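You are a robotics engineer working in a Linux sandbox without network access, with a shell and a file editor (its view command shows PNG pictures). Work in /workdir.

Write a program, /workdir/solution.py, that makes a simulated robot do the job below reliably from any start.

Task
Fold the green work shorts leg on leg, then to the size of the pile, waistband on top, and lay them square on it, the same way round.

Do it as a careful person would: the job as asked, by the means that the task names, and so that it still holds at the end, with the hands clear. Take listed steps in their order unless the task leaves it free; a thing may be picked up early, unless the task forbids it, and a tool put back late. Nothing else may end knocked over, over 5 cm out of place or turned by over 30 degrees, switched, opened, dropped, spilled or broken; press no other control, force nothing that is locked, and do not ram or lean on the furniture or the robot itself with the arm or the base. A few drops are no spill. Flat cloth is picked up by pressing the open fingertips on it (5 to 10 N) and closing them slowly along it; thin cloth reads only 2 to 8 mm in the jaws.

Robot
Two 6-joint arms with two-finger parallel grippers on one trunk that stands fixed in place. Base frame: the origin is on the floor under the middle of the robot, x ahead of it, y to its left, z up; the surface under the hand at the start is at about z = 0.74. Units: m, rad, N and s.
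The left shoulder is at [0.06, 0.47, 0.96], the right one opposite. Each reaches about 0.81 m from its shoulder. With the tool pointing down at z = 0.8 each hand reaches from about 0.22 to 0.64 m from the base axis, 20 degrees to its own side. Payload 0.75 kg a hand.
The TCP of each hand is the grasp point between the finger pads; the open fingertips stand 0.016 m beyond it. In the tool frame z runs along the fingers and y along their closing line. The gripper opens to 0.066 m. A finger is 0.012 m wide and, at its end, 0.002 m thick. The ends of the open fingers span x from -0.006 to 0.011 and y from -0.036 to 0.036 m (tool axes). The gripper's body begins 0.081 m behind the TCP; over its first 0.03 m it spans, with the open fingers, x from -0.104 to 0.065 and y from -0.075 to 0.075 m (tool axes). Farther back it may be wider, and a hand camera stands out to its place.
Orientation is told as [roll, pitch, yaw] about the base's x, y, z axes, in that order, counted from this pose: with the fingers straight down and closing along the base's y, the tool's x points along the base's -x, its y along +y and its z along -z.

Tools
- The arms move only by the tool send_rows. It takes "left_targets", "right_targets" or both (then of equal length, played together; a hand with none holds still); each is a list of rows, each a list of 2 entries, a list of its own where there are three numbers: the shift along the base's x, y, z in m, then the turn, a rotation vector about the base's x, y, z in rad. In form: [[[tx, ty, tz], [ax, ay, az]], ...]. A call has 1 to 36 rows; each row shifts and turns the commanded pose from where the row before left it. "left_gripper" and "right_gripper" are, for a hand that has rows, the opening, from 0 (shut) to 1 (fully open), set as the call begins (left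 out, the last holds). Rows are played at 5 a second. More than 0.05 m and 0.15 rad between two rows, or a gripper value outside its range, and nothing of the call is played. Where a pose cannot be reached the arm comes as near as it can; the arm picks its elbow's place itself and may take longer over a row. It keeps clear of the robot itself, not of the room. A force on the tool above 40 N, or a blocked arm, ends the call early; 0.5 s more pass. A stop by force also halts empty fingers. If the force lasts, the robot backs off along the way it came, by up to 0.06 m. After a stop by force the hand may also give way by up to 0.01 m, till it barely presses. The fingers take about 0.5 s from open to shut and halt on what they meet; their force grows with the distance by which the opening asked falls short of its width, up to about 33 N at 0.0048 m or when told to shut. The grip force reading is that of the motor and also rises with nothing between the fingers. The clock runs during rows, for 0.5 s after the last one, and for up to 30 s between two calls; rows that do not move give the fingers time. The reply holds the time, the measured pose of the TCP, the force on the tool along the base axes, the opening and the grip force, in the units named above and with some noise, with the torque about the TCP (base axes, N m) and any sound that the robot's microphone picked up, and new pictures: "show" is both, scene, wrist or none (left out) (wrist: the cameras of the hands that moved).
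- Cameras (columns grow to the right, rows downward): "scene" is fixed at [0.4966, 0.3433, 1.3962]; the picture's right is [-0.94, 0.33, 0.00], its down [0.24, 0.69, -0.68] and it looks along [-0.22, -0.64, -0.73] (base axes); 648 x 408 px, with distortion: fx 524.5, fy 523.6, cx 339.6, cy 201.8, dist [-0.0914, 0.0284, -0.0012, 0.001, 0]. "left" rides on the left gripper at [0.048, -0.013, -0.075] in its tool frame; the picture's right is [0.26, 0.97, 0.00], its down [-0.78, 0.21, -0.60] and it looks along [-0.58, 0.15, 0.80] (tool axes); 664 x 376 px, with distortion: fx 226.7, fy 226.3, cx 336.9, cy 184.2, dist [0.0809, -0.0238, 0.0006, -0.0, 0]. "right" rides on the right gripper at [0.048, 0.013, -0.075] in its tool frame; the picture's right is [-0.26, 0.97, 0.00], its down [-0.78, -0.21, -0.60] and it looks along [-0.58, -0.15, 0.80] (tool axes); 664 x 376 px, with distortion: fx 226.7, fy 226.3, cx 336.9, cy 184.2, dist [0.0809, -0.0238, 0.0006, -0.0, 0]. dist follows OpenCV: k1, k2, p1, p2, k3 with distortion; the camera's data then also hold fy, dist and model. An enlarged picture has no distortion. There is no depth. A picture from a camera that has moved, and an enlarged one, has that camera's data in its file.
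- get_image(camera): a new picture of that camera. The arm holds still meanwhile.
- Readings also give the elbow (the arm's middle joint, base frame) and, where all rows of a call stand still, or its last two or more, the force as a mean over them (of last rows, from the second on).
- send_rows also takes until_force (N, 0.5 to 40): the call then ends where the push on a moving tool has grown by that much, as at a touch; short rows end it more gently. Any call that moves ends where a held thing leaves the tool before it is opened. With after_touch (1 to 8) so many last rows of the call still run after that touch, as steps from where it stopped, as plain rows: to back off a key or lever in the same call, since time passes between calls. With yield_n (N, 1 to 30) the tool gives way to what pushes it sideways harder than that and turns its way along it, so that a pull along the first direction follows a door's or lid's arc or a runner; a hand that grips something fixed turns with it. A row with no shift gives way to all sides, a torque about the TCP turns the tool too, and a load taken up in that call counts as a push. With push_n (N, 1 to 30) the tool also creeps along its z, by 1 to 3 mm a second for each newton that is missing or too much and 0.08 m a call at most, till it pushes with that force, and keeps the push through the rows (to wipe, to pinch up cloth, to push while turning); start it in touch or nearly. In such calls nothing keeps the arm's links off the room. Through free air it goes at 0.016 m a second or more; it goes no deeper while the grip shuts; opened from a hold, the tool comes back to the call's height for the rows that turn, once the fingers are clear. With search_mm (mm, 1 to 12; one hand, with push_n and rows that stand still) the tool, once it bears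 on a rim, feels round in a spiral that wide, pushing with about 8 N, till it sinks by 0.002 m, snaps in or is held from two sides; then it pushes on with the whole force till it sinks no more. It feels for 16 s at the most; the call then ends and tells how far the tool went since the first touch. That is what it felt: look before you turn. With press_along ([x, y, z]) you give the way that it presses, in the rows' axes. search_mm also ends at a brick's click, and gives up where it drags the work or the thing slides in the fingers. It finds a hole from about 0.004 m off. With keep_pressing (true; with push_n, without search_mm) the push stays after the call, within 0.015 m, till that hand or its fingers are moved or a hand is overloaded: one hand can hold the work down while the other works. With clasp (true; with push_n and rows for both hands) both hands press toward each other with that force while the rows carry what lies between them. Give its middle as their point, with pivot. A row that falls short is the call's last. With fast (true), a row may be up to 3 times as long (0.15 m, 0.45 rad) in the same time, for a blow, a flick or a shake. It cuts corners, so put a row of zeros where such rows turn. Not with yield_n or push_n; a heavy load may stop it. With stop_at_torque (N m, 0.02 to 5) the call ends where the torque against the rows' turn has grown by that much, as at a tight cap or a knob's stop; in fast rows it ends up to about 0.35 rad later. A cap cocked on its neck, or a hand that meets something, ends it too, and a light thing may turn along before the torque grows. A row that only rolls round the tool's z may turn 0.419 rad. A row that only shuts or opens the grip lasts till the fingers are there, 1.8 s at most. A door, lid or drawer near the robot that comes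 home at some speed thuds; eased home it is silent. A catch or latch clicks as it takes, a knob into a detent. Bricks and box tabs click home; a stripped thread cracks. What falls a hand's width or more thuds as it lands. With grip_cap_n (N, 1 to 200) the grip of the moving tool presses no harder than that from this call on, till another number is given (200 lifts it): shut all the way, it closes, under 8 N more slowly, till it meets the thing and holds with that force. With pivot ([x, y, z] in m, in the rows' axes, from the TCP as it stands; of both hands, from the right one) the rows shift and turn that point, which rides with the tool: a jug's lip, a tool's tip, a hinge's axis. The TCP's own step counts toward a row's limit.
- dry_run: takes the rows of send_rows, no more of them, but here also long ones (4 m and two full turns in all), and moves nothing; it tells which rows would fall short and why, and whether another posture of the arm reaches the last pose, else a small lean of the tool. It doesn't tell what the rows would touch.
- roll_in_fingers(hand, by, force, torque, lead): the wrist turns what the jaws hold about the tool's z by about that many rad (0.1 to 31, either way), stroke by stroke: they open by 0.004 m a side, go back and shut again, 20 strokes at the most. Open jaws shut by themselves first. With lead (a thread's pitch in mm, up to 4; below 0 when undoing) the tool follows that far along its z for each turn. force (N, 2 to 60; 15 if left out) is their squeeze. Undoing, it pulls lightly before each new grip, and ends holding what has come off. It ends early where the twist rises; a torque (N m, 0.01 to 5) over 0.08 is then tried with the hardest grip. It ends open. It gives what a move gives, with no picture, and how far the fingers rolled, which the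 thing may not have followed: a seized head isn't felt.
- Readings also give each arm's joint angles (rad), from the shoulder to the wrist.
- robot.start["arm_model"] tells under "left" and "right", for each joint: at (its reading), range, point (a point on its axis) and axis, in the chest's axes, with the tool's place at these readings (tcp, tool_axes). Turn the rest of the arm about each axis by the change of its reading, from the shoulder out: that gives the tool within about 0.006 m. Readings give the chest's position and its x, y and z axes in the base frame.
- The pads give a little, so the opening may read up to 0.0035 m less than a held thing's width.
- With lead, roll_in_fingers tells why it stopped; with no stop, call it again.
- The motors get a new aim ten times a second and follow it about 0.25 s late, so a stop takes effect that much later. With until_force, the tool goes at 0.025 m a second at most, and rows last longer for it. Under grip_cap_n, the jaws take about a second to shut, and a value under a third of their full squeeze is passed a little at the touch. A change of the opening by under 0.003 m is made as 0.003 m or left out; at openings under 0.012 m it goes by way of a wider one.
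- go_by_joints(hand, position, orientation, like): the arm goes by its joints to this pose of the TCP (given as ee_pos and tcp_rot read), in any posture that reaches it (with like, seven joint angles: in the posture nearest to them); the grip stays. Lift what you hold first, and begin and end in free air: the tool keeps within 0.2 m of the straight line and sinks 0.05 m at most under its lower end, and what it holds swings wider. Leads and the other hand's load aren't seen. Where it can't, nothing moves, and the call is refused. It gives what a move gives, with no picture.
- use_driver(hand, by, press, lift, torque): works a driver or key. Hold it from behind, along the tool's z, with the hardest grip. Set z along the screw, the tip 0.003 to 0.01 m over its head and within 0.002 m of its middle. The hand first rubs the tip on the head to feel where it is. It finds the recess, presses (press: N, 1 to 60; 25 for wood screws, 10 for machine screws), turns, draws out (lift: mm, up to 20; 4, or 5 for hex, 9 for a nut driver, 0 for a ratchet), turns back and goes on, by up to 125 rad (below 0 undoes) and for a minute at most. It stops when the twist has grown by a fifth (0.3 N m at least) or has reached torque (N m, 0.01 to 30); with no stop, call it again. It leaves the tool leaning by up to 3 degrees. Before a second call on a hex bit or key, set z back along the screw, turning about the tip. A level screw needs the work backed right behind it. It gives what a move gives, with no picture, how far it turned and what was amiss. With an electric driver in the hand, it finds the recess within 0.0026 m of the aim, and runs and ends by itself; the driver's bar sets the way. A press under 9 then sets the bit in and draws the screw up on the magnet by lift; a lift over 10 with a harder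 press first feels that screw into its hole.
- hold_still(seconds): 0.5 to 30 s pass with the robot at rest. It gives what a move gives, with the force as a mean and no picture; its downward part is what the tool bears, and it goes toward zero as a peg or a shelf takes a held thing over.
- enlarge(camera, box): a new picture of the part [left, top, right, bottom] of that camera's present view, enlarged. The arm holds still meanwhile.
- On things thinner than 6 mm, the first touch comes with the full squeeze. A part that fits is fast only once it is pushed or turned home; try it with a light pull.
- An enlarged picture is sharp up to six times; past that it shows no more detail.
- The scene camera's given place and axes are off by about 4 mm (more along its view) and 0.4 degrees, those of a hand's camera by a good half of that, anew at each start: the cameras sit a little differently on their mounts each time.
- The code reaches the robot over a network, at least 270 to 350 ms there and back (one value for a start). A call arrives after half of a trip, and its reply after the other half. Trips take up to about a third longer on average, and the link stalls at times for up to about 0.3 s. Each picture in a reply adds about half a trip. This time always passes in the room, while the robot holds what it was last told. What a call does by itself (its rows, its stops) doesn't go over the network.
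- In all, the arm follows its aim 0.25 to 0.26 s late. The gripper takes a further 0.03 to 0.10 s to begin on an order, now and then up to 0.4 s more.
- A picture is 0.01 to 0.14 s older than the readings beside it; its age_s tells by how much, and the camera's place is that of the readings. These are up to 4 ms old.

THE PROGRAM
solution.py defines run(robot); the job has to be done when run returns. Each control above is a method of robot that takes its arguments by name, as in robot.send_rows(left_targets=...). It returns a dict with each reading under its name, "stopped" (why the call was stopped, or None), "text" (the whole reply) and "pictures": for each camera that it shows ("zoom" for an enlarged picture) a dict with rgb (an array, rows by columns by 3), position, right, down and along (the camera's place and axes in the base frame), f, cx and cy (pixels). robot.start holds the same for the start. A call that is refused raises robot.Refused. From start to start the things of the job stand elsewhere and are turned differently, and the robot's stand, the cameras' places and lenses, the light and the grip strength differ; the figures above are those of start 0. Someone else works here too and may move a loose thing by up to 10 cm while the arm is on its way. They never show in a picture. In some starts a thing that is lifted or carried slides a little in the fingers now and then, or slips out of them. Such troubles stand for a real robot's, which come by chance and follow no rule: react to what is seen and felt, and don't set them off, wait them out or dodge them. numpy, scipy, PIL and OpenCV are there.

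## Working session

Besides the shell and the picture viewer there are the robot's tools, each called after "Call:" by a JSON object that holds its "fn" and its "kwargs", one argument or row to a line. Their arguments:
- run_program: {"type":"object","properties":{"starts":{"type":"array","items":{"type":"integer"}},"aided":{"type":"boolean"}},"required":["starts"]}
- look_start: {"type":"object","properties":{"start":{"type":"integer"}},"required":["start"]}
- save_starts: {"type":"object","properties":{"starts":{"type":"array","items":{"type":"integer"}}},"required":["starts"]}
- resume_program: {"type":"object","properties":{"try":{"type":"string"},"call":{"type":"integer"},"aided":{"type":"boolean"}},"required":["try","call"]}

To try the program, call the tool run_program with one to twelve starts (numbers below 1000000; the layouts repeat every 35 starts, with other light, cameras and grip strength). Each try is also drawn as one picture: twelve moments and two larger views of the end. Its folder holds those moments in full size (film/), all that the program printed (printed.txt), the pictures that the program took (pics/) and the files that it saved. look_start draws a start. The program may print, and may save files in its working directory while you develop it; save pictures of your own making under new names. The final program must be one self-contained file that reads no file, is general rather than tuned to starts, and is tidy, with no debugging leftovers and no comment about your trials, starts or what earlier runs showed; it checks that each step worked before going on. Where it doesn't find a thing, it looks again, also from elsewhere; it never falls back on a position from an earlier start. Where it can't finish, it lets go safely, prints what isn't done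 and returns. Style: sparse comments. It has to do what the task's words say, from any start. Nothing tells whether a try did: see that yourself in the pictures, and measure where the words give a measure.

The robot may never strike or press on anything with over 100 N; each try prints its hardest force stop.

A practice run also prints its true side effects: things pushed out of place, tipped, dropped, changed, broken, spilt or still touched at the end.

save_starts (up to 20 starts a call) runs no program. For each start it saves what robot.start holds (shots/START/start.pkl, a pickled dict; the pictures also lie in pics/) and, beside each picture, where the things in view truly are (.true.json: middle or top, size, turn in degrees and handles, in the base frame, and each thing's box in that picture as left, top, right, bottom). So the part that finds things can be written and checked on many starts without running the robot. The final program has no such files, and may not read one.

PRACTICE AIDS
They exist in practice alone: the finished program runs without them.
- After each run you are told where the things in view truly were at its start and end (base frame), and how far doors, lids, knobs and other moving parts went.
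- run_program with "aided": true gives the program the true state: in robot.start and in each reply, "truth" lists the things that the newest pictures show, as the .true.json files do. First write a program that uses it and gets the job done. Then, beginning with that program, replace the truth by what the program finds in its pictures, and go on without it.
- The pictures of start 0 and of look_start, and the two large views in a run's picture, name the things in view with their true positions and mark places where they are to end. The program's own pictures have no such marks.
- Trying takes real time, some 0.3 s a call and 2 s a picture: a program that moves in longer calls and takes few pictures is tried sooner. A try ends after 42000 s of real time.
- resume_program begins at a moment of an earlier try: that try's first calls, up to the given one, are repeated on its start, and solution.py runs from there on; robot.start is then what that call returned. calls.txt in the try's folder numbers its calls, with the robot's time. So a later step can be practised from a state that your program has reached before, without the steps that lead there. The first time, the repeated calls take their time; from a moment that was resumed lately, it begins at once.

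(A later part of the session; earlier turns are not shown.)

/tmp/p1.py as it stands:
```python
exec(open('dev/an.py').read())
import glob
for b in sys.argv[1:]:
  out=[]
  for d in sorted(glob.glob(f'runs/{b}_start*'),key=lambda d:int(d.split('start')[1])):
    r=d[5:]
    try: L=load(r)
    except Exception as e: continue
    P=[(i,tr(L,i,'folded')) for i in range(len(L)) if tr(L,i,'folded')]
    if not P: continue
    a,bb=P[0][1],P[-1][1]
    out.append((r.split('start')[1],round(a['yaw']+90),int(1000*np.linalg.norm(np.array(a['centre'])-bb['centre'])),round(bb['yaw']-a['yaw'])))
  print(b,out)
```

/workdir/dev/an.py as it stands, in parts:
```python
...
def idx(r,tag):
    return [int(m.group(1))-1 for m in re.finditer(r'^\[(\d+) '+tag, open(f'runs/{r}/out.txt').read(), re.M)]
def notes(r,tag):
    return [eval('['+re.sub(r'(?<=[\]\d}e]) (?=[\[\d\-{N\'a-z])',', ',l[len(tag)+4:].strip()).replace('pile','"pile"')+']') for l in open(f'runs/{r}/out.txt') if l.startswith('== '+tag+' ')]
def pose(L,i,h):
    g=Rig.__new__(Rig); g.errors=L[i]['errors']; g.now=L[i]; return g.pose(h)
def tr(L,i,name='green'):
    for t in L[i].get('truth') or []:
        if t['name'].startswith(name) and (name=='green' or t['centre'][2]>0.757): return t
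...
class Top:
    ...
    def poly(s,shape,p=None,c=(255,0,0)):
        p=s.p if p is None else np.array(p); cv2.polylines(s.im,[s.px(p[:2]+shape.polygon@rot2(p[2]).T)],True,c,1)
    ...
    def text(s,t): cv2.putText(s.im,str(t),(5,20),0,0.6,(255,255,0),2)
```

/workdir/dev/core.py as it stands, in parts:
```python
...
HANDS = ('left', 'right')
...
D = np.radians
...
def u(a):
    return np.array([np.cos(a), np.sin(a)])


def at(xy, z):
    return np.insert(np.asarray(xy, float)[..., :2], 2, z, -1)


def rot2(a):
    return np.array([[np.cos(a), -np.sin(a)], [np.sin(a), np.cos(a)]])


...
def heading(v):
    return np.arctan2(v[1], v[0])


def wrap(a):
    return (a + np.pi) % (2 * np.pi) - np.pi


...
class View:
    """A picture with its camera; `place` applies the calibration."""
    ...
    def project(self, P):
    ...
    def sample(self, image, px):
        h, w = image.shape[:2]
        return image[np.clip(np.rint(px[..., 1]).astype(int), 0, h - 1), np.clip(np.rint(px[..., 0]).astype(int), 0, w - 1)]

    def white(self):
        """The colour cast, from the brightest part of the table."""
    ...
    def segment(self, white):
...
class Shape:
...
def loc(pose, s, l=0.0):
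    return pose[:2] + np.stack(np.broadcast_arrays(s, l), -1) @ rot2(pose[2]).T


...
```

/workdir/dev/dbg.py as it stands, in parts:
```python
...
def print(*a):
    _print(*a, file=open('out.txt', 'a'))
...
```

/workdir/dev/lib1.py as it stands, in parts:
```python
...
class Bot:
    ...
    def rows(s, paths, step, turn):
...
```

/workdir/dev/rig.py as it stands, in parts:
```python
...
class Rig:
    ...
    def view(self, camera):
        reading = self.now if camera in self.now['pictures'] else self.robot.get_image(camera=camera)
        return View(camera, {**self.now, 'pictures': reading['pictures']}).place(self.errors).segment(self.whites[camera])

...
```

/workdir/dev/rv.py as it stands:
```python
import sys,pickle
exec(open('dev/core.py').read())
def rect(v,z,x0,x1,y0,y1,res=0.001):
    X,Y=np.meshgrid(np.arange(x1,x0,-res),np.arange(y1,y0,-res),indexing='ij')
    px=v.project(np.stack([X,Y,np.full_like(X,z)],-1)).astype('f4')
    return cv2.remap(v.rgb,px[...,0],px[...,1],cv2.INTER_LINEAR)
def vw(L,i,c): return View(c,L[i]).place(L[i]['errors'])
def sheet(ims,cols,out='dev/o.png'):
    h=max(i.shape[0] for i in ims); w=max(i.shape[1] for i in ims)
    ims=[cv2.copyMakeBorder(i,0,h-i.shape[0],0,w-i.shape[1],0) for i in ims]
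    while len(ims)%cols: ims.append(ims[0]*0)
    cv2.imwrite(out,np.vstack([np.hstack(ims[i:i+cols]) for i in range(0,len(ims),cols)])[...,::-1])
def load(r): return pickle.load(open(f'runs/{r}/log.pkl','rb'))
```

Call:
{"fn": "run_program", "kwargs": {
  "starts": [43,66,54,35,48,44,68,57,39,58,51,61],
  "aided": true
}}

```text
start 43: the program ran to its end; ended at 144 s after 64 calls; force stops 0; side effects: none; picture: runs/023_start43/film.png
truly, at the start (base frame, m): green work shorts middle [0.418, 0.02, 0.743], its own corners (two of the hem, then the upper outer ends) [[0.18, 0.337, 0.746], [0.18, -0.297, 0.746], [0.66, -0.178, 0.747], [0.659, 0.215, 0.751]], the middle of its top edge [0.66, 0.02, 0.742], 100% lying open
truly, at the end (base frame, m): green work shorts middle [0.445, -0.516, 0.782], its own corners (two of the hem, then the upper outer ends) [[0.432, -0.698, 0.782], [0.398, -0.689, 0.762], [0.575, -0.622, 0.793], [0.559, -0.633, 0.778]], the middle of its top edge [0.641, -0.467, 0.772], 32% lying open; folded work shorts middle [0.455, -0.529, 0.764], turned -108.0 degrees; folded work shorts middle [0.447, -0.513, 0.748], turned -110.0 degrees; laundry detergent middle [0.75, -0.67, 0.881], turned -82.0 degrees

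start 66: the program ran to its end; ended at 141 s after 66 calls; force stops 0; side effects: none; picture: runs/023_start66/film.png
truly, at the start (base frame, m): green work shorts middle [0.418, 0.02, 0.743], its own corners (two of the hem, then the upper outer ends) [[0.18, 0.337, 0.746], [0.18, -0.297, 0.746], [0.659, -0.179, 0.747], [0.659, 0.214, 0.751]], the middle of its top edge [0.66, 0.02, 0.742], 100% lying open; folded work shorts middle [0.438, -0.55, 0.764], turned -106.0 degrees; folded work shorts middle [0.428, -0.535, 0.748], turned -109.0 degrees
truly, at the end (base frame, m): green work shorts middle [0.43, -0.528, 0.783], its own corners (two of the hem, then the upper outer ends) [[0.441, -0.7, 0.795], [0.423, -0.708, 0.773], [0.572, -0.627, 0.791], [0.568, -0.608, 0.774]], the middle of its top edge [0.618, -0.455, 0.788], 32% lying open; folded work shorts middle [0.438, -0.55, 0.764], turned -106.0 degrees; folded work shorts middle [0.428, -0.535, 0.748], turned -109.0 degrees; laundry detergent middle [0.75, -0.67, 0.881], turned -82.0 degrees

start 54: the program ran to its end; ended at 141 s after 60 calls; force stops 0; side effects: none; picture: runs/023_start54/film.png
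truly, at the start (base frame, m): green work shorts middle [0.518, 0.12, 0.743], its own corners (two of the hem, then the upper outer ends) [[0.28, 0.437, 0.746], [0.28, -0.197, 0.746], [0.76, -0.079, 0.747], [0.759, 0.314, 0.751]], the middle of its top edge [0.76, 0.12, 0.742], 100% lying open
truly, at the end (base frame, m): green work shorts middle [0.598, -0.407, 0.782], its own corners (two of the hem, then the upper outer ends) [[0.671, -0.557, 0.797], [0.619, -0.58, 0.774], [0.748, -0.469, 0.793], [0.74, -0.471, 0.773]], the middle of its top edge [0.754, -0.29, 0.779], 31% lying open; folded work shorts middle [0.611, -0.426, 0.764], turned -98.0 degrees; folded work shorts middle [0.594, -0.417, 0.748], turned -100.0 degrees; laundry detergent middle [0.85, -0.57, 0.881], turned -82.0 degrees

start 35: the program ran to its end; ended at 133 s after 62 calls; force stops 0; side effects: none; picture: runs/023_start35/film.png
truly, at the start (base frame, m): green work shorts middle [0.468, -0.08, 0.743], its own corners (two of the hem, then the upper outer ends) [[0.23, 0.237, 0.746], [0.23, -0.397, 0.746], [0.709, -0.279, 0.747], [0.709, 0.114, 0.751]], the middle of its top edge [0.71, -0.08, 0.742], 100% lying open
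truly, at the end (base frame, m): green work shorts middle [0.499, -0.612, 0.782], its own corners (two of the hem, then the upper outer ends) [[0.543, -0.786, 0.787], [0.51, -0.794, 0.772], [0.637, -0.692, 0.795], [0.634, -0.687, 0.774]], the middle of its top edge [0.671, -0.512, 0.779], 31% lying open; folded work shorts middle [0.515, -0.634, 0.764], turned -100.0 degrees; folded work shorts middle [0.5, -0.624, 0.748], turned -102.0 degrees; laundry detergent middle [0.8, -0.77, 0.881], turned -82.0 degrees

start 48: the program ran to its end; ended at 150 s after 60 calls; force stops 0; side effects: none; picture: runs/023_start48/film.png
truly, at the start (base frame, m): green work shorts middle [0.447, 0.082, 0.743], its own corners (two of the hem, then the upper outer ends) [[0.229, 0.413, 0.747], [0.191, -0.22, 0.747], [0.676, -0.13, 0.747], [0.699, 0.262, 0.751]], the middle of its top edge [0.689, 0.068, 0.742], 100% lying open
truly, at the end (base frame, m): green work shorts middle [0.469, -0.541, 0.781], its own corners (two of the hem, then the upper outer ends) [[0.494, -0.718, 0.778], [0.463, -0.721, 0.762], [0.611, -0.621, 0.789], [0.606, -0.628, 0.772]], the middle of its top edge [0.648, -0.449, 0.773], 31% lying open; folded work shorts middle [0.476, -0.549, 0.764], turned -97.0 degrees; folded work shorts middle [0.458, -0.54, 0.748], turned -99.0 degrees; laundry detergent middle [0.75, -0.67, 0.881], turned -82.0 degrees

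start 44: the program ran to its end; ended at 152 s after 66 calls; force stops 0; side effects: none; picture: runs/023_start44/film.png
truly, at the start (base frame, m): green work shorts middle [0.418, 0.02, 0.743], its own corners (two of the hem, then the upper outer ends) [[0.18, 0.337, 0.746], [0.18, -0.297, 0.746], [0.659, -0.179, 0.747], [0.659, 0.214, 0.751]], the middle of its top edge [0.66, 0.02, 0.742], 100% lying open
truly, at the end (base frame, m): green work shorts middle [0.409, -0.524, 0.781], its own corners (two of the hem, then the upper outer ends) [[0.461, -0.703, 0.788], [0.436, -0.708, 0.771], [0.56, -0.584, 0.789], [0.557, -0.568, 0.774]], the middle of its top edge [0.564, -0.396, 0.788], 32% lying open; folded work shorts middle [0.412, -0.548, 0.764], turned -93.0 degrees; folded work shorts middle [0.392, -0.544, 0.748], turned -96.0 degrees

start 68: the program ran to its end; ended at 152 s after 64 calls; force stops 0; side effects: none; picture: runs/023_start68/film.png
truly, at the start (base frame, m): green work shorts middle [0.418, 0.12, 0.743], its own corners (two of the hem, then the upper outer ends) [[0.18, 0.437, 0.746], [0.18, -0.197, 0.746], [0.66, -0.079, 0.747], [0.659, 0.314, 0.751]], the middle of its top edge [0.66, 0.12, 0.742], 100% lying open
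truly, at the end (base frame, m): green work shorts middle [0.331, -0.422, 0.782], its own corners (two of the hem, then the upper outer ends) [[0.439, -0.56, 0.787], [0.409, -0.578, 0.773], [0.489, -0.448, 0.795], [0.489, -0.454, 0.776]], the middle of its top edge [0.462, -0.274, 0.777], 31% lying open; folded work shorts middle [0.36, -0.435, 0.764], turned -80.0 degrees; folded work shorts middle [0.342, -0.433, 0.748], turned -82.0 degrees

start 57: the program ran to its end; ended at 144 s after 62 calls; force stops 0; side effects: none; picture: runs/023_start57/film.png
truly, at the start (base frame, m): green work shorts middle [0.468, 0.07, 0.743], its own corners (two of the hem, then the upper outer ends) [[0.23, 0.387, 0.746], [0.23, -0.247, 0.746], [0.709, -0.129, 0.747], [0.709, 0.264, 0.751]], the middle of its top edge [0.71, 0.07, 0.742], 100% lying open
truly, at the end (base frame, m): green work shorts middle [0.488, -0.479, 0.784], its own corners (two of the hem, then the upper outer ends) [[0.619, -0.602, 0.785], [0.593, -0.622, 0.768], [0.648, -0.473, 0.791], [0.643, -0.484, 0.778]], the middle of its top edge [0.583, -0.308, 0.775], 30% lying open; folded work shorts middle [0.502, -0.485, 0.764], turned -64.0 degrees; folded work shorts middle [0.474, -0.477, 0.748], turned -67.0 degrees

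start 39: the program ran to its end; ended at 152 s after 66 calls; force stops 0; side effects: none; picture: runs/023_start39/film.png
truly, at the start (base frame, m): green work shorts middle [0.418, -0.03, 0.743], its own corners (two of the hem, then the upper outer ends) [[0.18, 0.287, 0.746], [0.18, -0.347, 0.746], [0.659, -0.229, 0.747], [0.659, 0.164, 0.751]], the middle of its top edge [0.66, -0.03, 0.742], 100% lying open; folded work shorts middle [0.373, -0.568, 0.764], turned -87.0 degrees
truly, at the end (base frame, m): green work shorts middle [0.357, -0.562, 0.782], its own corners (two of the hem, then the upper outer ends) [[0.449, -0.713, 0.782], [0.418, -0.724, 0.772], [0.51, -0.611, 0.792], [0.503, -0.617, 0.776]], the middle of its top edge [0.501, -0.434, 0.777], 30% lying open; folded work shorts middle [0.372, -0.569, 0.764], turned -87.0 degrees; folded work shorts middle [0.353, -0.57, 0.748], turned -90.0 degrees

start 58: the program ran to its end; ended at 140 s after 65 calls; force stops 0; side effects: none; picture: runs/023_start58/film.png
truly, at the start (base frame, m): green work shorts middle [0.418, -0.03, 0.743], its own corners (two of the hem, then the upper outer ends) [[0.18, 0.287, 0.746], [0.18, -0.347, 0.746], [0.66, -0.228, 0.747], [0.659, 0.165, 0.751]], the middle of its top edge [0.66, -0.03, 0.742], 100% lying open; folded work shorts middle [0.351, -0.559, 0.764], turned -100.0 degrees; folded work shorts middle [0.336, -0.549, 0.748], turned -102.0 degrees
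truly, at the end (base frame, m): green work shorts middle [0.337, -0.534, 0.782], its own corners (two of the hem, then the upper outer ends) [[0.395, -0.698, 0.786], [0.366, -0.705, 0.773], [0.477, -0.615, 0.794], [0.475, -0.608, 0.774]], the middle of its top edge [0.507, -0.436, 0.778], 31% lying open; folded work shorts middle [0.351, -0.559, 0.764], turned -100.0 degrees; folded work shorts middle [0.336, -0.549, 0.748], turned -102.0 degrees

start 51: the program ran to its end; ended at 151 s after 66 calls; force stops 0; side effects: none; picture: runs/023_start51/film.png
truly, at the start (base frame, m): green work shorts middle [0.418, 0.07, 0.743], its own corners (two of the hem, then the upper outer ends) [[0.18, 0.387, 0.746], [0.18, -0.247, 0.746], [0.66, -0.128, 0.747], [0.659, 0.265, 0.751]], the middle of its top edge [0.66, 0.07, 0.742], 100% lying open
truly, at the end (base frame, m): green work shorts middle [0.358, -0.457, 0.782], its own corners (two of the hem, then the upper outer ends) [[0.49, -0.58, 0.786], [0.451, -0.596, 0.773], [0.515, -0.437, 0.808], [0.513, -0.464, 0.773]], the middle of its top edge [0.468, -0.3, 0.773], 32% lying open; folded work shorts middle [0.387, -0.466, 0.764], turned -68.0 degrees; folded work shorts middle [0.362, -0.46, 0.748], turned -71.0 degrees

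start 61: the program ran to its end; ended at 140 s after 62 calls; force stops 0; side effects: none; picture: runs/023_start61/film.png
truly, at the start (base frame, m): green work shorts middle [0.469, 0.133, 0.743], its own corners (two of the hem, then the upper outer ends) [[0.242, 0.458, 0.746], [0.221, -0.176, 0.746], [0.704, -0.073, 0.747], [0.716, 0.319, 0.751]], the middle of its top edge [0.711, 0.125, 0.742], 100% lying open; folded work shorts middle [0.39, -0.453, 0.764], turned -90.0 degrees; folded work shorts middle [0.37, -0.455, 0.748], turned -93.0 degrees
truly, at the end (base frame, m): green work shorts middle [0.376, -0.431, 0.782], its own corners (two of the hem, then the upper outer ends) [[0.447, -0.598, 0.785], [0.419, -0.615, 0.771], [0.53, -0.481, 0.793], [0.528, -0.468, 0.773]], the middle of its top edge [0.528, -0.303, 0.792], 32% lying open; folded work shorts middle [0.39, -0.453, 0.764], turned -90.0 degrees; folded work shorts middle [0.37, -0.455, 0.748], turned -93.0 degrees
```

```bash
cd /workdir; python3 /tmp/h1.py 023 | cut -c1-260; python3 /tmp/k8.py 023 | cut -c1-200; python3 /tmp/p1.py 023
```

```text
35 bare [[0.0, 0.0]] pred [0, 20] pk [281, 309] hitch [-118, -90] | end [269, 298] [-7, 6] -1.7 | true [279, 308] w/f/s/o [-2, 4, -9, 0] top 0.811 
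39 bare [[0.0, 0.0]] pred [0, 20] pk [280, 293] hitch [-114, -93] | end [272, 293] [-1, 3] -1.6 | true [271, 298] w/f/s/o [-1, -6, -17, -1] top 0.806 
43 bare [[0.0, 0.0]] pred [0, 20] pk [291, 309] hitch [-119, -82] | end [282, 303] [2, -2] -6.2 | true [314, 323] w/f/s/o [23, 14, -6, 11] top 0.814 
44 bare [[0.0, 0.0]] pred [0, 20] pk [283, 318] hitch [-118, -92] | end [295, 307] [2, 13] 3.5 | true [277, 323] w/f/s/o [11, -12, 6, 0] top 0.808 
48 bare [[0.0, 0.0]] pred [0, 20] pk [276, 309] hitch [-115, -85] | end [281, 298] [3, -4] -6.5 | true [306, 317] w/f/s/o [22, 6, -14, 14] top 0.809 
51 bare [[0.0, 0.0]] pred [0, 20] pk [294, 306] hitch [-132, -88] | end [284, 298] [-8, 10] -1.3 | true [291, 296] w/f/s/o [-2, 15, -7, -14] top 0.808 
54 bare [[0.0, 0.0]] pred [0, 20] pk [282, 296] hitch [-111, -100] | end [267, 297] [4, 7] 4.5 | true [270, 310] w/f/s/o [3, -11, 0, -7] top 0.812 
57 bare [[0.0, 0.0]] pred [0, 20] pk [276, 308] hitch [-109, -88] | end [271, 300] [2, 3] -4.3 | true [294, 313] w/f/s/o [14, 2, -10, 6] top 0.819 
58 bare [[0.0, 0.0]] pred [0, 20] pk [278, 288] hitch [-118, -101] | end [272, 290] [-5, 12] -0.3 | true [267, 297] w/f/s/o [-3, -8, -3, -17] top 0.807 
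61 bare [[0.0, 0.0]] pred [0, 20] pk [276, 317] hitch [-109, -93] | end [272, 307] [-1, 8] -0.1 | true [276, 320] w/f/s/o [1, -3, 0, 3] top 0.81 
66 bare [[0.0, 0.0]] pred [0, 20] pk [290, 306] hitch [-111, -95] | end [282, 303] [7, 7] -0.3 | true [286, 303] w/f/s/o [11, -3, -11, -2] top 0.81 
68 bare [[0.0, 0.0]] pred [0, 20] pk [280, 299] hitch [-123, -94] | end [273, 290] [-13, 6] -1.1 | true [279, 297] w/f/s/o [-9, 10, -11, -9] top 0.803 
mean [284, 309, 6, 1, -7, -1, -1] sd [14, 10, 10, 9, 6, 9, 3]
023_start35 -10 [[-6, -6, -11], [-1, -1, None], [5, 2, None], [3, 2, -1], [2, 1, None]]
023_start39 2 [[3, 3, 2], [-3, -4, -5], [1, -1, -2], [1, 0, -1], [1, 0, None]]
023_start43 -18 [[-6, -7, -9], [0, 0, -2], [0, -1, None], [0, -2, None], [-2, -2, -4]]
023_start44 -4 [[2, 3, 1], [-1, -1, -5], [4, 4, None], [4, 5, None], [4, 5, 0]]
023_start48 -7 [[-6, -7, -7], [-5, -5, -7], [2, 0, None], [2, 0, 7], [-3, -4, None]]
023_start51 21 [[3, 4, -3], [2, 3, -6], [5, 6, -1], [5, 5, -2], [5, 5, -3]]
023_start54 -8 [[-10, -11, -11], [1, 1, -1], [2, 2, -6], [6, 6, None], [7, 6, 5]]
023_start57 24 [[1, 1, -1], [-4, -5, -7], [1, -1, 0], [0, -2, -1], [-2, -3, -3]]
023_start58 -10 [[5, 6, 4], [1, 3, -2], [0, 2, -4], [3, 5, 0], [4, 6, None]]
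023_start61 0 [[0, 1, -1], [-2, -1, -5], [2, 3, -3], [3, 4, -2], [2, 4, -2]]
023_start66 -17 [[-6, -6, -6], [-4, -3, -5], [2, 2, None], [4, 3, None], [3, 4, None]]
023_start68 10 [[4, 5, 3], [-3, -2, -5], [2, 2, -1], [3, 3, 1], [2, 3, None]]
023 [('35', -10, 0, 0), ('39', 3, 1, 0), ('43', -18, 1, 0), ('44', -3, 0, 0), ('48', -7, 0, 0), ('51', 22, 0, 0), ('54', -8, 0, 0), ('57', 26, 0, 0), ('58', -10, 0, 0), ('61', 0, 0, 0), ('66', -16, 0, 0), ('68', 10, 0, 0)]
```

View /workdir/dev/o.png

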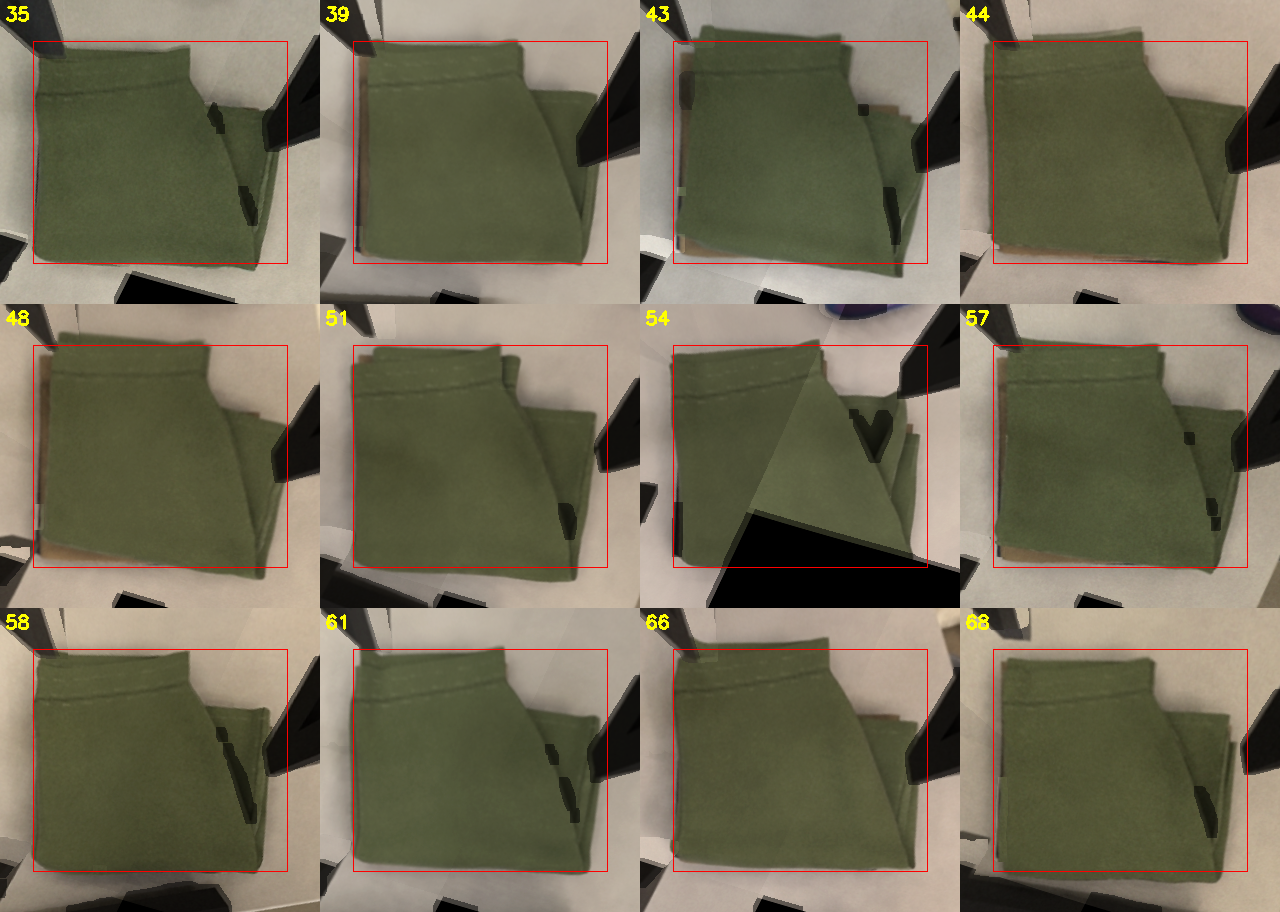

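```bash
cd /workdir; cat > /tmp/p4.py <<'E'
exec(open('dev/an.py').read())
import glob
ims=[]
for d in sorted(glob.glob(f'runs/{sys.argv[1]}_start*'),key=lambda d:int(d.split('start')[1])):
    r=d[5:]; L=load(r); NN=pickle.load(open(d+'/notes.pkl','rb')); N={a[0]:(i,a) for i,a in NN}
    pile=np.array(N['halved'][1][5]); i=idx(r,'tow<')[int(sys.argv[2])]
    v=vw(L,i,'left')
    c=v.project(at(pile[:2],0.78)).astype(int)
    im=np.clip(v.rgb*(190/np.percentile(v.rgb[...,1],85)),0,255).astype('u1')
    im=cv2.copyMakeBorder(im,100,100,100,100,cv2.BORDER_CONSTANT)[c[1]+100-60:c[1]+100+60,c[0]+100-90:c[0]+100+90]
    im=cv2.resize(im[::-1,::-1],None,fx=2.2,fy=2.2,interpolation=cv2.INTER_CUBIC); cv2.putText(im,f"{r[9:]} {N['end'][1][2]:.1f} eye {((v.o[:2]-pile[:2])@rot2(pile[2])).round(2)}",(5,20),0,0.6,(255,255,0),2); ims.append(im)
sheet(ims,4)
E
python3 /tmp/p4.py 023 4
```

```text
(no output)
```

View /workdir/dev/o.png

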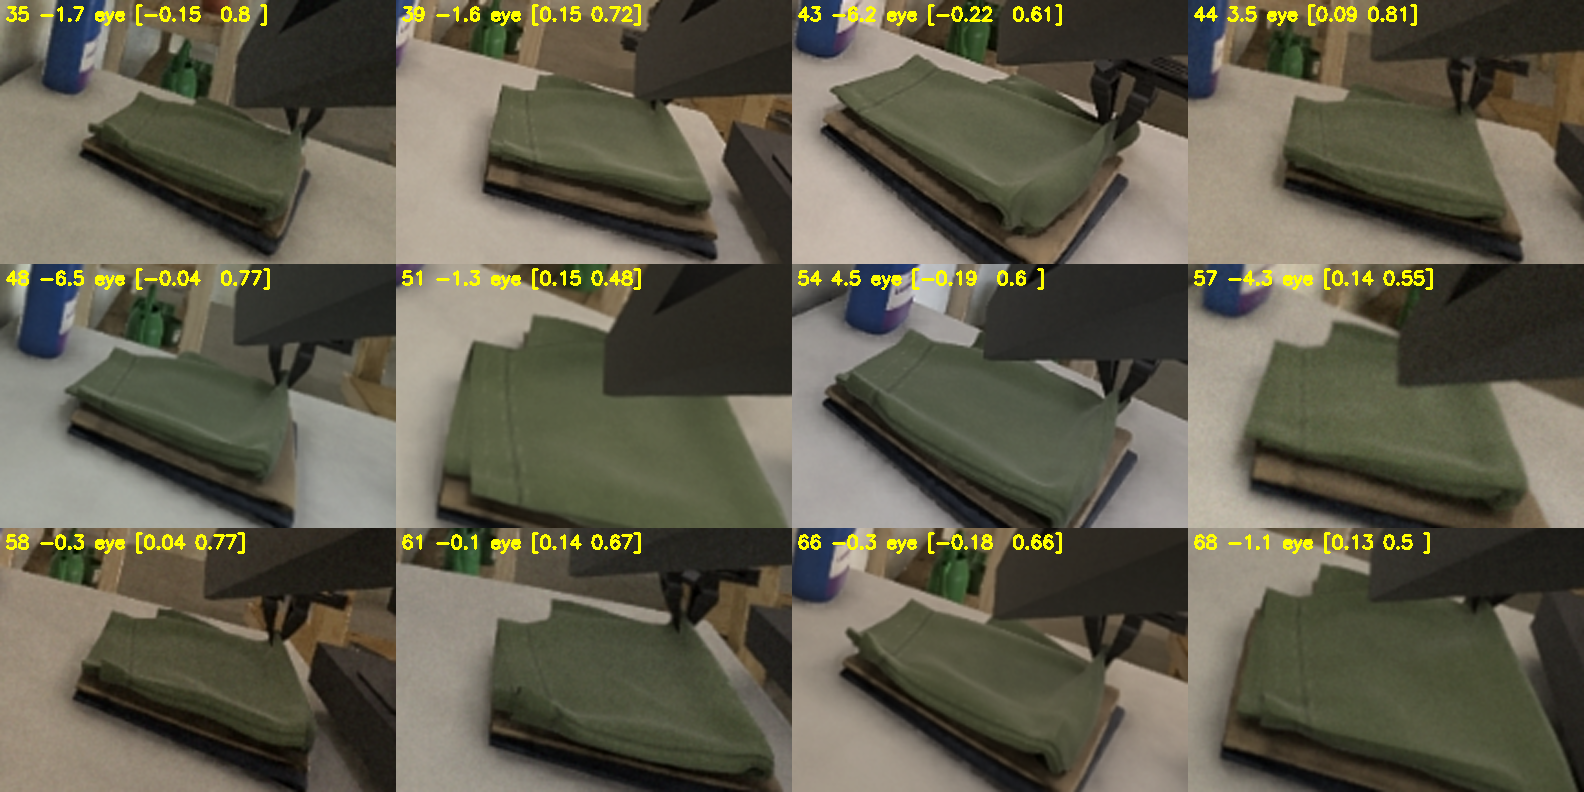

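```bash
cd /workdir; cat > /tmp/p5.py <<'E'
exec(open('dev/an.py').read())
import glob
ims=[]
for d in sorted(glob.glob(f'runs/{sys.argv[1]}_start*'),key=lambda d:int(d.split('start')[1])):
    r=d[5:]; L=load(r); NN=pickle.load(open(d+'/notes.pkl','rb')); N={a[0]:(i,a) for i,a in NN}
    pile=np.array(N['halved'][1][5]); i=idx(r,'tow<')[int(sys.argv[2])]
    v=vw(L,i,'left')
    T=Top([v],pile,0.785,-0.2,0.28,-0.2,0.3,0.0016)
    T.im=np.clip(T.im*(190/np.percentile(T.im[...,1],85)),0,255).astype('u1')
    T.poly(Shape([(-.139,-.1585),(.139,-.1585),(.139,.1585),(-.139,.1585)])); T.text(r[9:]+' %.1f'%N['end'][1][2]); ims.append(T.im)
sheet(ims,4)
E
python3 /tmp/p5.py 023 4; cp dev/o.png dev/o2.png; python3 /tmp/p5.py 023 2
```

```text
(no output)
```

View /workdir/dev/o2.png

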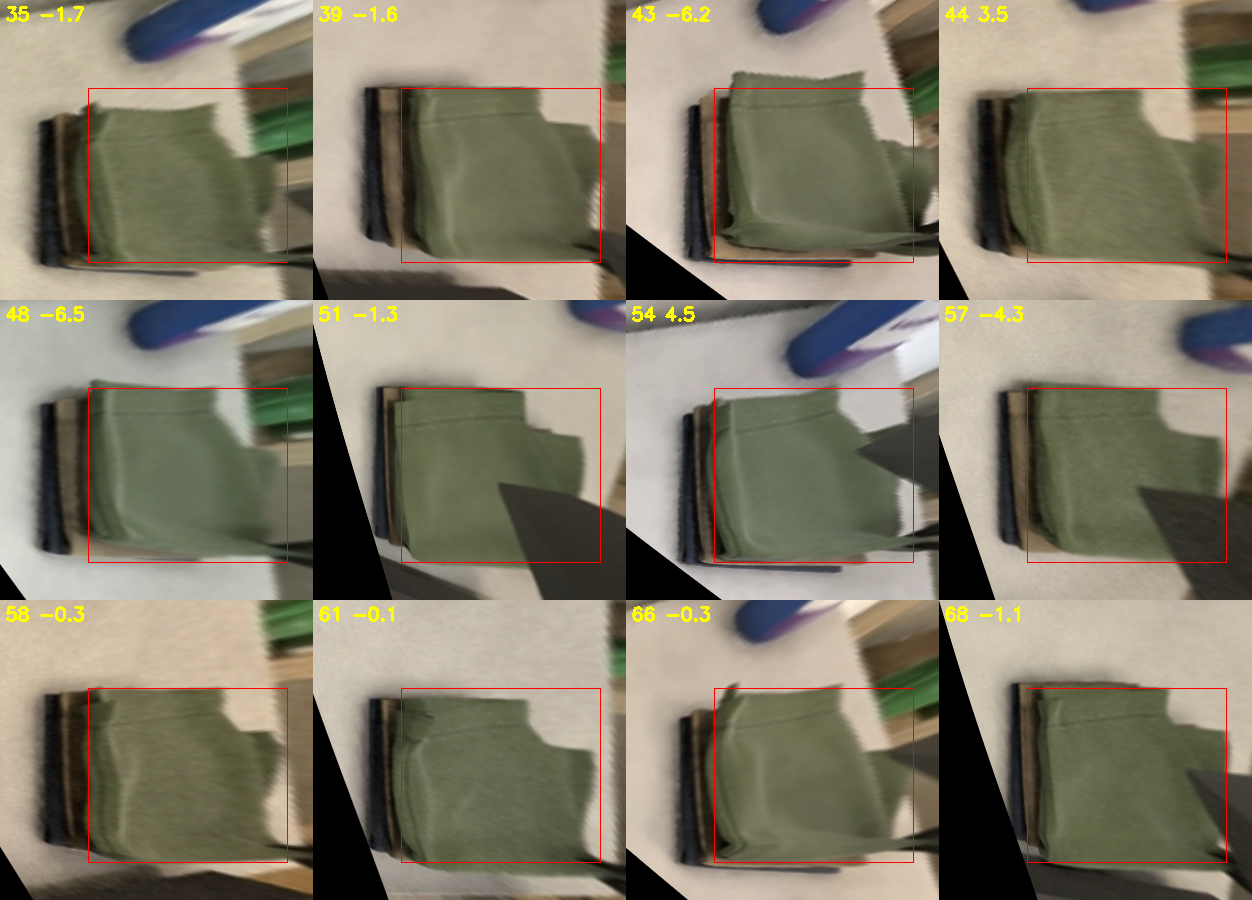

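View /workdir/dev/o.png

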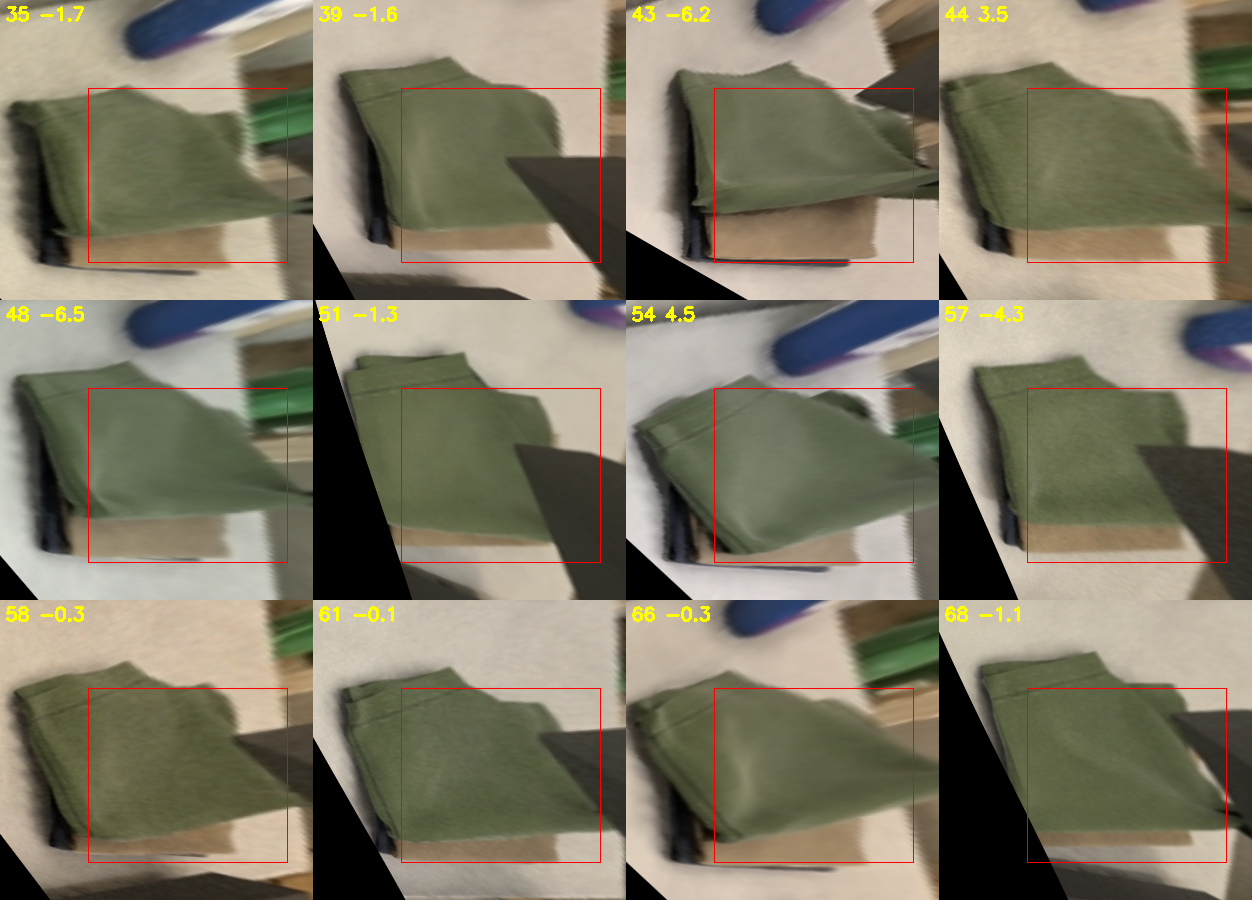

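```bash
cd /workdir; cat > /tmp/p6.py <<'E'
exec(open('dev/an.py').read())
import glob
mm=lambda x:np.round(1000*np.array(x)).astype(int).tolist()
def ends(view,mask,pose,z,l0,l1):
    s=np.arange(-0.2,0.2,0.001)
    on=view.sample(mask,view.project(at(loc(pose,s,np.arange(l0,l1,0.003)[:,None]),z)))>0
    ok=on.sum(1)>20
    if ok.sum()<4: return np.array([np.nan,np.nan])
    return np.array([np.median(s[on.argmax(1)][ok]),np.median(s[::-1][on[:,::-1].argmax(1)][ok])])
DATA=[]
for b in sys.argv[1:]:
  for d in sorted(glob.glob(f'runs/{b}_start*'),key=lambda d:int(d.split('start')[1])):
    r=d[5:]; L=load(r); NN=pickle.load(open(d+'/notes.pkl','rb')); N={a[0]:(i,a) for i,a in NN}
    if 'end' not in N or idx(r,'hover<take_corner') or r=='022_start8': continue
    W={}
    for h in HANDS:
        k=[i for i in range(len(L)) if h in L[i]['pictures']][0]; W[h]=View(h,L[k]).white()
    pile=np.array(N['halved'][1][5]); ip=N['package'][0]-1; pk=np.array(N['package'][1][1])
    t0=tr(L,ip); tip0=pose(L,ip,'right')[0]
    pts=lambda t:np.array([t['neck'],t['centre']])
    b0=np.array([heading(q-tip0) for q in pts(t0)])
    T=[(i-1,a) for i,a in NN if a[0]=='tow']; hitch=np.array(T[0][1][1])
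    V=[vw(L,i,'left').segment(W['left']) for i,a in T]
    cal=np.nanmedian([ends(v,v.tan,pile,0.766,-0.08,0.06)[0] for v in V[1:3]])+0.136
    cal=0 if not abs(cal)<0.03 else cal
    pre=[vw(L,i,'left').segment(W['left']) for i in idx(r,'look<lay_on_pile')]
    e0=np.nanmean([ends(v,v.green,pk,0.755,0.07,0.12) for v in pre],0)
    out=[];rows=[]
    for (i,a),v in zip(T,V):
        tip=pose(L,i,'right')[0]; ang=D(a[4]); p=np.r_[tip[:2]-rot2(ang)@hitch,ang]
        q=p+np.r_[cal*u(pile[2]),0]
        e=ends(v,v.green,q,0.785,0.07,0.12)-e0
        t=tr(L,i); true=np.degrees(np.mean(pk[2]+wrap(np.array([heading(x-tip) for x in pts(t)])-b0))-ang) if t else np.nan
        dl=-np.degrees(e/(0.095-hitch[1]))
        out.append([round(true,0),*dl.round(0).tolist()]); rows.append([true,*dl,*((v.o[:2]-p[:2])@rot2(ang)),np.degrees(a[5][1]) if a[5] else np.nan])
    fin=[vw(L,i,'right').segment(W['right']) for i in idx(r,'look<look_down')]
    ef=np.nanmean([ends(v,v.green,pile,0.785,0.07,0.12) for v in fin],0)
    el=ends(V[-1],V[-1].green,pile+np.r_[cal*u(pile[2]),0],0.785,0.07,0.12)
    print(r,'cal',mm(cal),*[np.nan_to_num(o,nan=99).astype(int).tolist() for o in out],'final',mm(ef),mm(el),round(N['end'][1][2],1))
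    DATA.append(dict(r=r,rows=np.array(rows),ef=ef,el=el,end=N['end'][1][2],model=np.degrees(D(T[-1][1][4])-pile[2])))
pickle.dump(DATA,open('/tmp/p6.pkl','wb'))
A=np.array([d['rows'] for d in DATA])
for k in range(5):
    a=A[:,k]; print('stage',k+1,'true mean/sd',np.nanmean(a[:,0]).round(1),np.nanstd(a[:,0]).round(1),*[(n,np.nanmean(x-a[:,0]).round(1),np.nanstd(x-a[:,0]).round(1)) for n,x in (('fold',a[:,1]),('waist',a[:,2]),('mid',a[:,1:3].mean(1)),('band',a[:,5]))])
e=np.array([d['el']-d['ef'] for d in DATA]); print(mm(np.nanmean(e,0)),mm(np.nanstd(e,0)),mm(np.nanstd(e.mean(1))),'final mid sd',mm(np.nanstd([d['ef'].mean() for d in DATA])))
E
python3 /tmp/p6.py 021 022 023 2>&1 | cut -c1-200
```

```text
021_start2 cal 8 [7, 8, 9] [4, 7, 7] [5, 7, 6] [8, 10, 6] [8, 12, 6] final [-152, 119] [-164, 125] 4.2
021_start4 cal 7 [6, 9, 11] [0, 3, 7] [2, 5, 9] [4, 6, 7] [4, 7, 7] final [-151, 127] [-154, 124] 2.3
021_start8 cal 6 [-4, -4, 1] [-3, 1, 4] [1, 2, 7] [2, 1, 7] [2, 0, 6] final [-136, 135] [-127, 127] -2.4
021_start10 cal -4 [0, -3, 1] [-3, -3, -1] [3, 5, 5] [6, 8, 5] [5, 7, 2] final [-167, 130] [-141, 132] 2.4
021_start12 cal -6 [6, 4, 6] [1, 3, 4] [4, 8, 7] [7, 10, 7] [7, 11, 6] final [-146, 120] [-156, 123] 3.8
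021_start13 cal 6 [-1, 0, 3] [-3, 0, 4] [-1, 2, 8] [1, 1, 6] [1, 1, 6] final [-129, 130] [-125, 118] -2.4
021_start16 cal 10 [7, 9, 18] [4, 7, 16] [4, 8, 14] [6, 9, 14] [5, 6, 12] final [-150, 119] [-155, 119] 1.0
021_start19 cal -4 [-12, -14, -8] [-11, -12, -6] [-7, -5, 1] [-5, -5, 2] [-4, -5, 1] final [-158, 154] [-115, 138] -4.7
021_start31 cal -3 [-10, -10, -4] [-8, -7, 2] [-7, -7, 3] [-6, -7, -2] [-6, -6, -2] final [-112, 156] [-110, 140] -5.2
021_start33 cal 20 [4, 7, 10] [-1, 5, 7] [2, 9, 9] [3, 9, 7] [3, 9, 7] final [-149, 118] [-161, 120] -0.4
021_start34 cal 8 [1, 1, 4] [-1, 4, 6] [4, 9, 10] [5, 9, 7] [5, 9, 6] final [-148, 121] [-156, 123] 1.1
022_start0 cal -17 [-4, -8, 0] [-2, -2, 7] [3, 3, 19] [3, 2, 32] [3, 1, 12] final [-172, 123] [-135, 98] 1.6
022_start1 cal 5 [4, 3, 6] [0, 3, 5] [1, 4, 4] [3, 5, 3] [3, 4, 2] final [-135, 128] [-138, 127] 0.3
022_start3 cal -3 [-3, -3, 1] [-3, -2, 2] [0, 2, 6] [0, 1, 3] [0, 0, 1] final [-131, 139] [-132, 133] 0.2
022_start6 cal 15 [-4, -2, -1] [-3, 0, 0] [2, 4, 6] [2, 2, 3] [1, 1, 0] final [-127, 136] [-126, 135] 0.2
022_start7 cal 9 [5, 7, 8] [-1, 2, 6] [1, 5, 6] [2, 6, 5] [2, 6, 5] final [-147, 117] [-148, 115] 0.3
022_start9 cal -6 [4, 3, 4] [0, 0, 2] [2, 2, 3] [4, 4, 3] [5, 5, 4] final [-137, 126] [-145, 119] 5.0
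022_start11 cal -8 [2, 2, 5] [-6, -5, 0] [2, 3, 7] [2, 3, 6] [1, 1, 4] final [-130, 131] [-133, 122] 0.0
022_start17 cal 6 [-7, -6, -2] [-4, 0, 3] [1, 4, 10] [1, 4, 6] [0, 2, 3] final [-136, 123] [-137, 120] -0.6
022_start19 cal -6 [-9, -9, -7] [1, 3, 3] [2, 5, 3] [4, 6, 6] [5, 6, 6] final [-176, 126] [-149, 118] 2.8
022_start28 cal 4 [5, 7, 8] [-2, 0, 4] [0, 3, 4] [2, 3, 3] [2, 2, 3] final [-147, 127] [-145, 125] 2.2
022_start31 cal 0 [-2, -1, 2] [-2, 0, 3] [1, 4, 5] [4, 3, 7] [5, 2, 7] final [-136, 123] [-130, 112] 2.9
023_start35 cal -12 [-6, -10, -1] [-1, 0, 9] [3, 3, 26] [3, 2, 30] [2, 0, 24] final [-163, 129] [-124, 66] -1.7
023_start39 cal 7 [3, 5, 8] [-3, 1, 5] [0, 4, 8] [1, 5, 5] [0, 4, 4] final [-133, 134] [-136, 131] -1.6
023_start43 cal 9 [-6, -5, 1] [0, 1, 16] [0, 0, 25] [-1, -2, 18] [-2, -3, 2] final [-122, 153] [-121, 146] -6.2
023_start44 cal -6 [3, 0, 3] [-1, -1, 3] [4, 4, 6] [5, 3, 6] [4, 2, 4] final [-119, 142] [-122, 135] 3.5
023_start48 cal 2 [-6, -8, -2] [-5, -4, 3] [1, 2, 13] [1, 0, 14] [-3, -4, 2] final [-117, 150] [-108, 138] -6.5
023_start51 cal 9 [4, 5, 17] [3, 6, 17] [6, 8, 20] [5, 8, 16] [5, 6, 15] final [-143, 135] [-149, 133] -1.3
023_start54 cal -4 [-10, -15, -9] [1, 2, 2] [2, 4, 4] [6, 4, 7] [7, 2, 7] final [-169, 129] [-127, 123] 4.5
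023_start57 cal 2 [1, 3, 5] [-5, -3, 1] [0, 4, 6] [-1, 2, 3] [-2, 1, -1] final [-118, 143] [-122, 142] -4.3
023_start58 cal 7 [5, 7, 8] [2, 6, 9] [1, 5, 5] [4, 6, 6] [5, 5, 7] final [-141, 131] [-141, 126] -0.3
023_start61 cal -11 [0, -1, 2] [-2, 0, 2] [3, 4, 5] [3, 5, 3] [3, 5, 3] final [-129, 132] [-138, 132] -0.1
023_start66 cal -6 [-6, -7, -2] [-3, -4, 1] [2, 2, 11] [4, 1, 14] [4, 0, 7] final [-129, 145] [-125, 130] -0.3
023_start68 cal 14 [4, 7, 10] [-2, 3, 5] [2, 8, 8] [3, 8, 6] [2, 9, 5] final [-147, 125] [-160, 127] -1.1
stage 1 true mean/sd -0.6 5.5 ('fold', -0.0, 2.0) ('waist', 4.0, 2.7) ('mid', 2.0, 2.0) ('band', -1.6, 1.4)
stage 2 true mean/sd -1.7 3.0 ('fold', 2.1, 1.7) ('waist', 6.3, 3.5) ('mid', 4.2, 2.1) ('band', -3.0, 1.5)
stage 3 true mean/sd 1.5 2.5 ('fold', 2.3, 1.7) ('waist', 7.0, 5.5) ('mid', 4.6, 2.6) ('band', -4.4, 1.9)
stage 4 true mean/sd 2.6 2.9 ('fold', 1.2, 2.3) ('waist', 5.3, 7.1) ('mid', 3.3, 3.3) ('band', -2.3, 2.6)
stage 5 true mean/sd 2.4 3.2 ('fold', 0.8, 2.6) ('waist', 3.0, 4.4) ('mid', 1.9, 2.3) ('band', -3.7, 2.3)
[5, -7] [16, 12] 6 final mid sd 12
```

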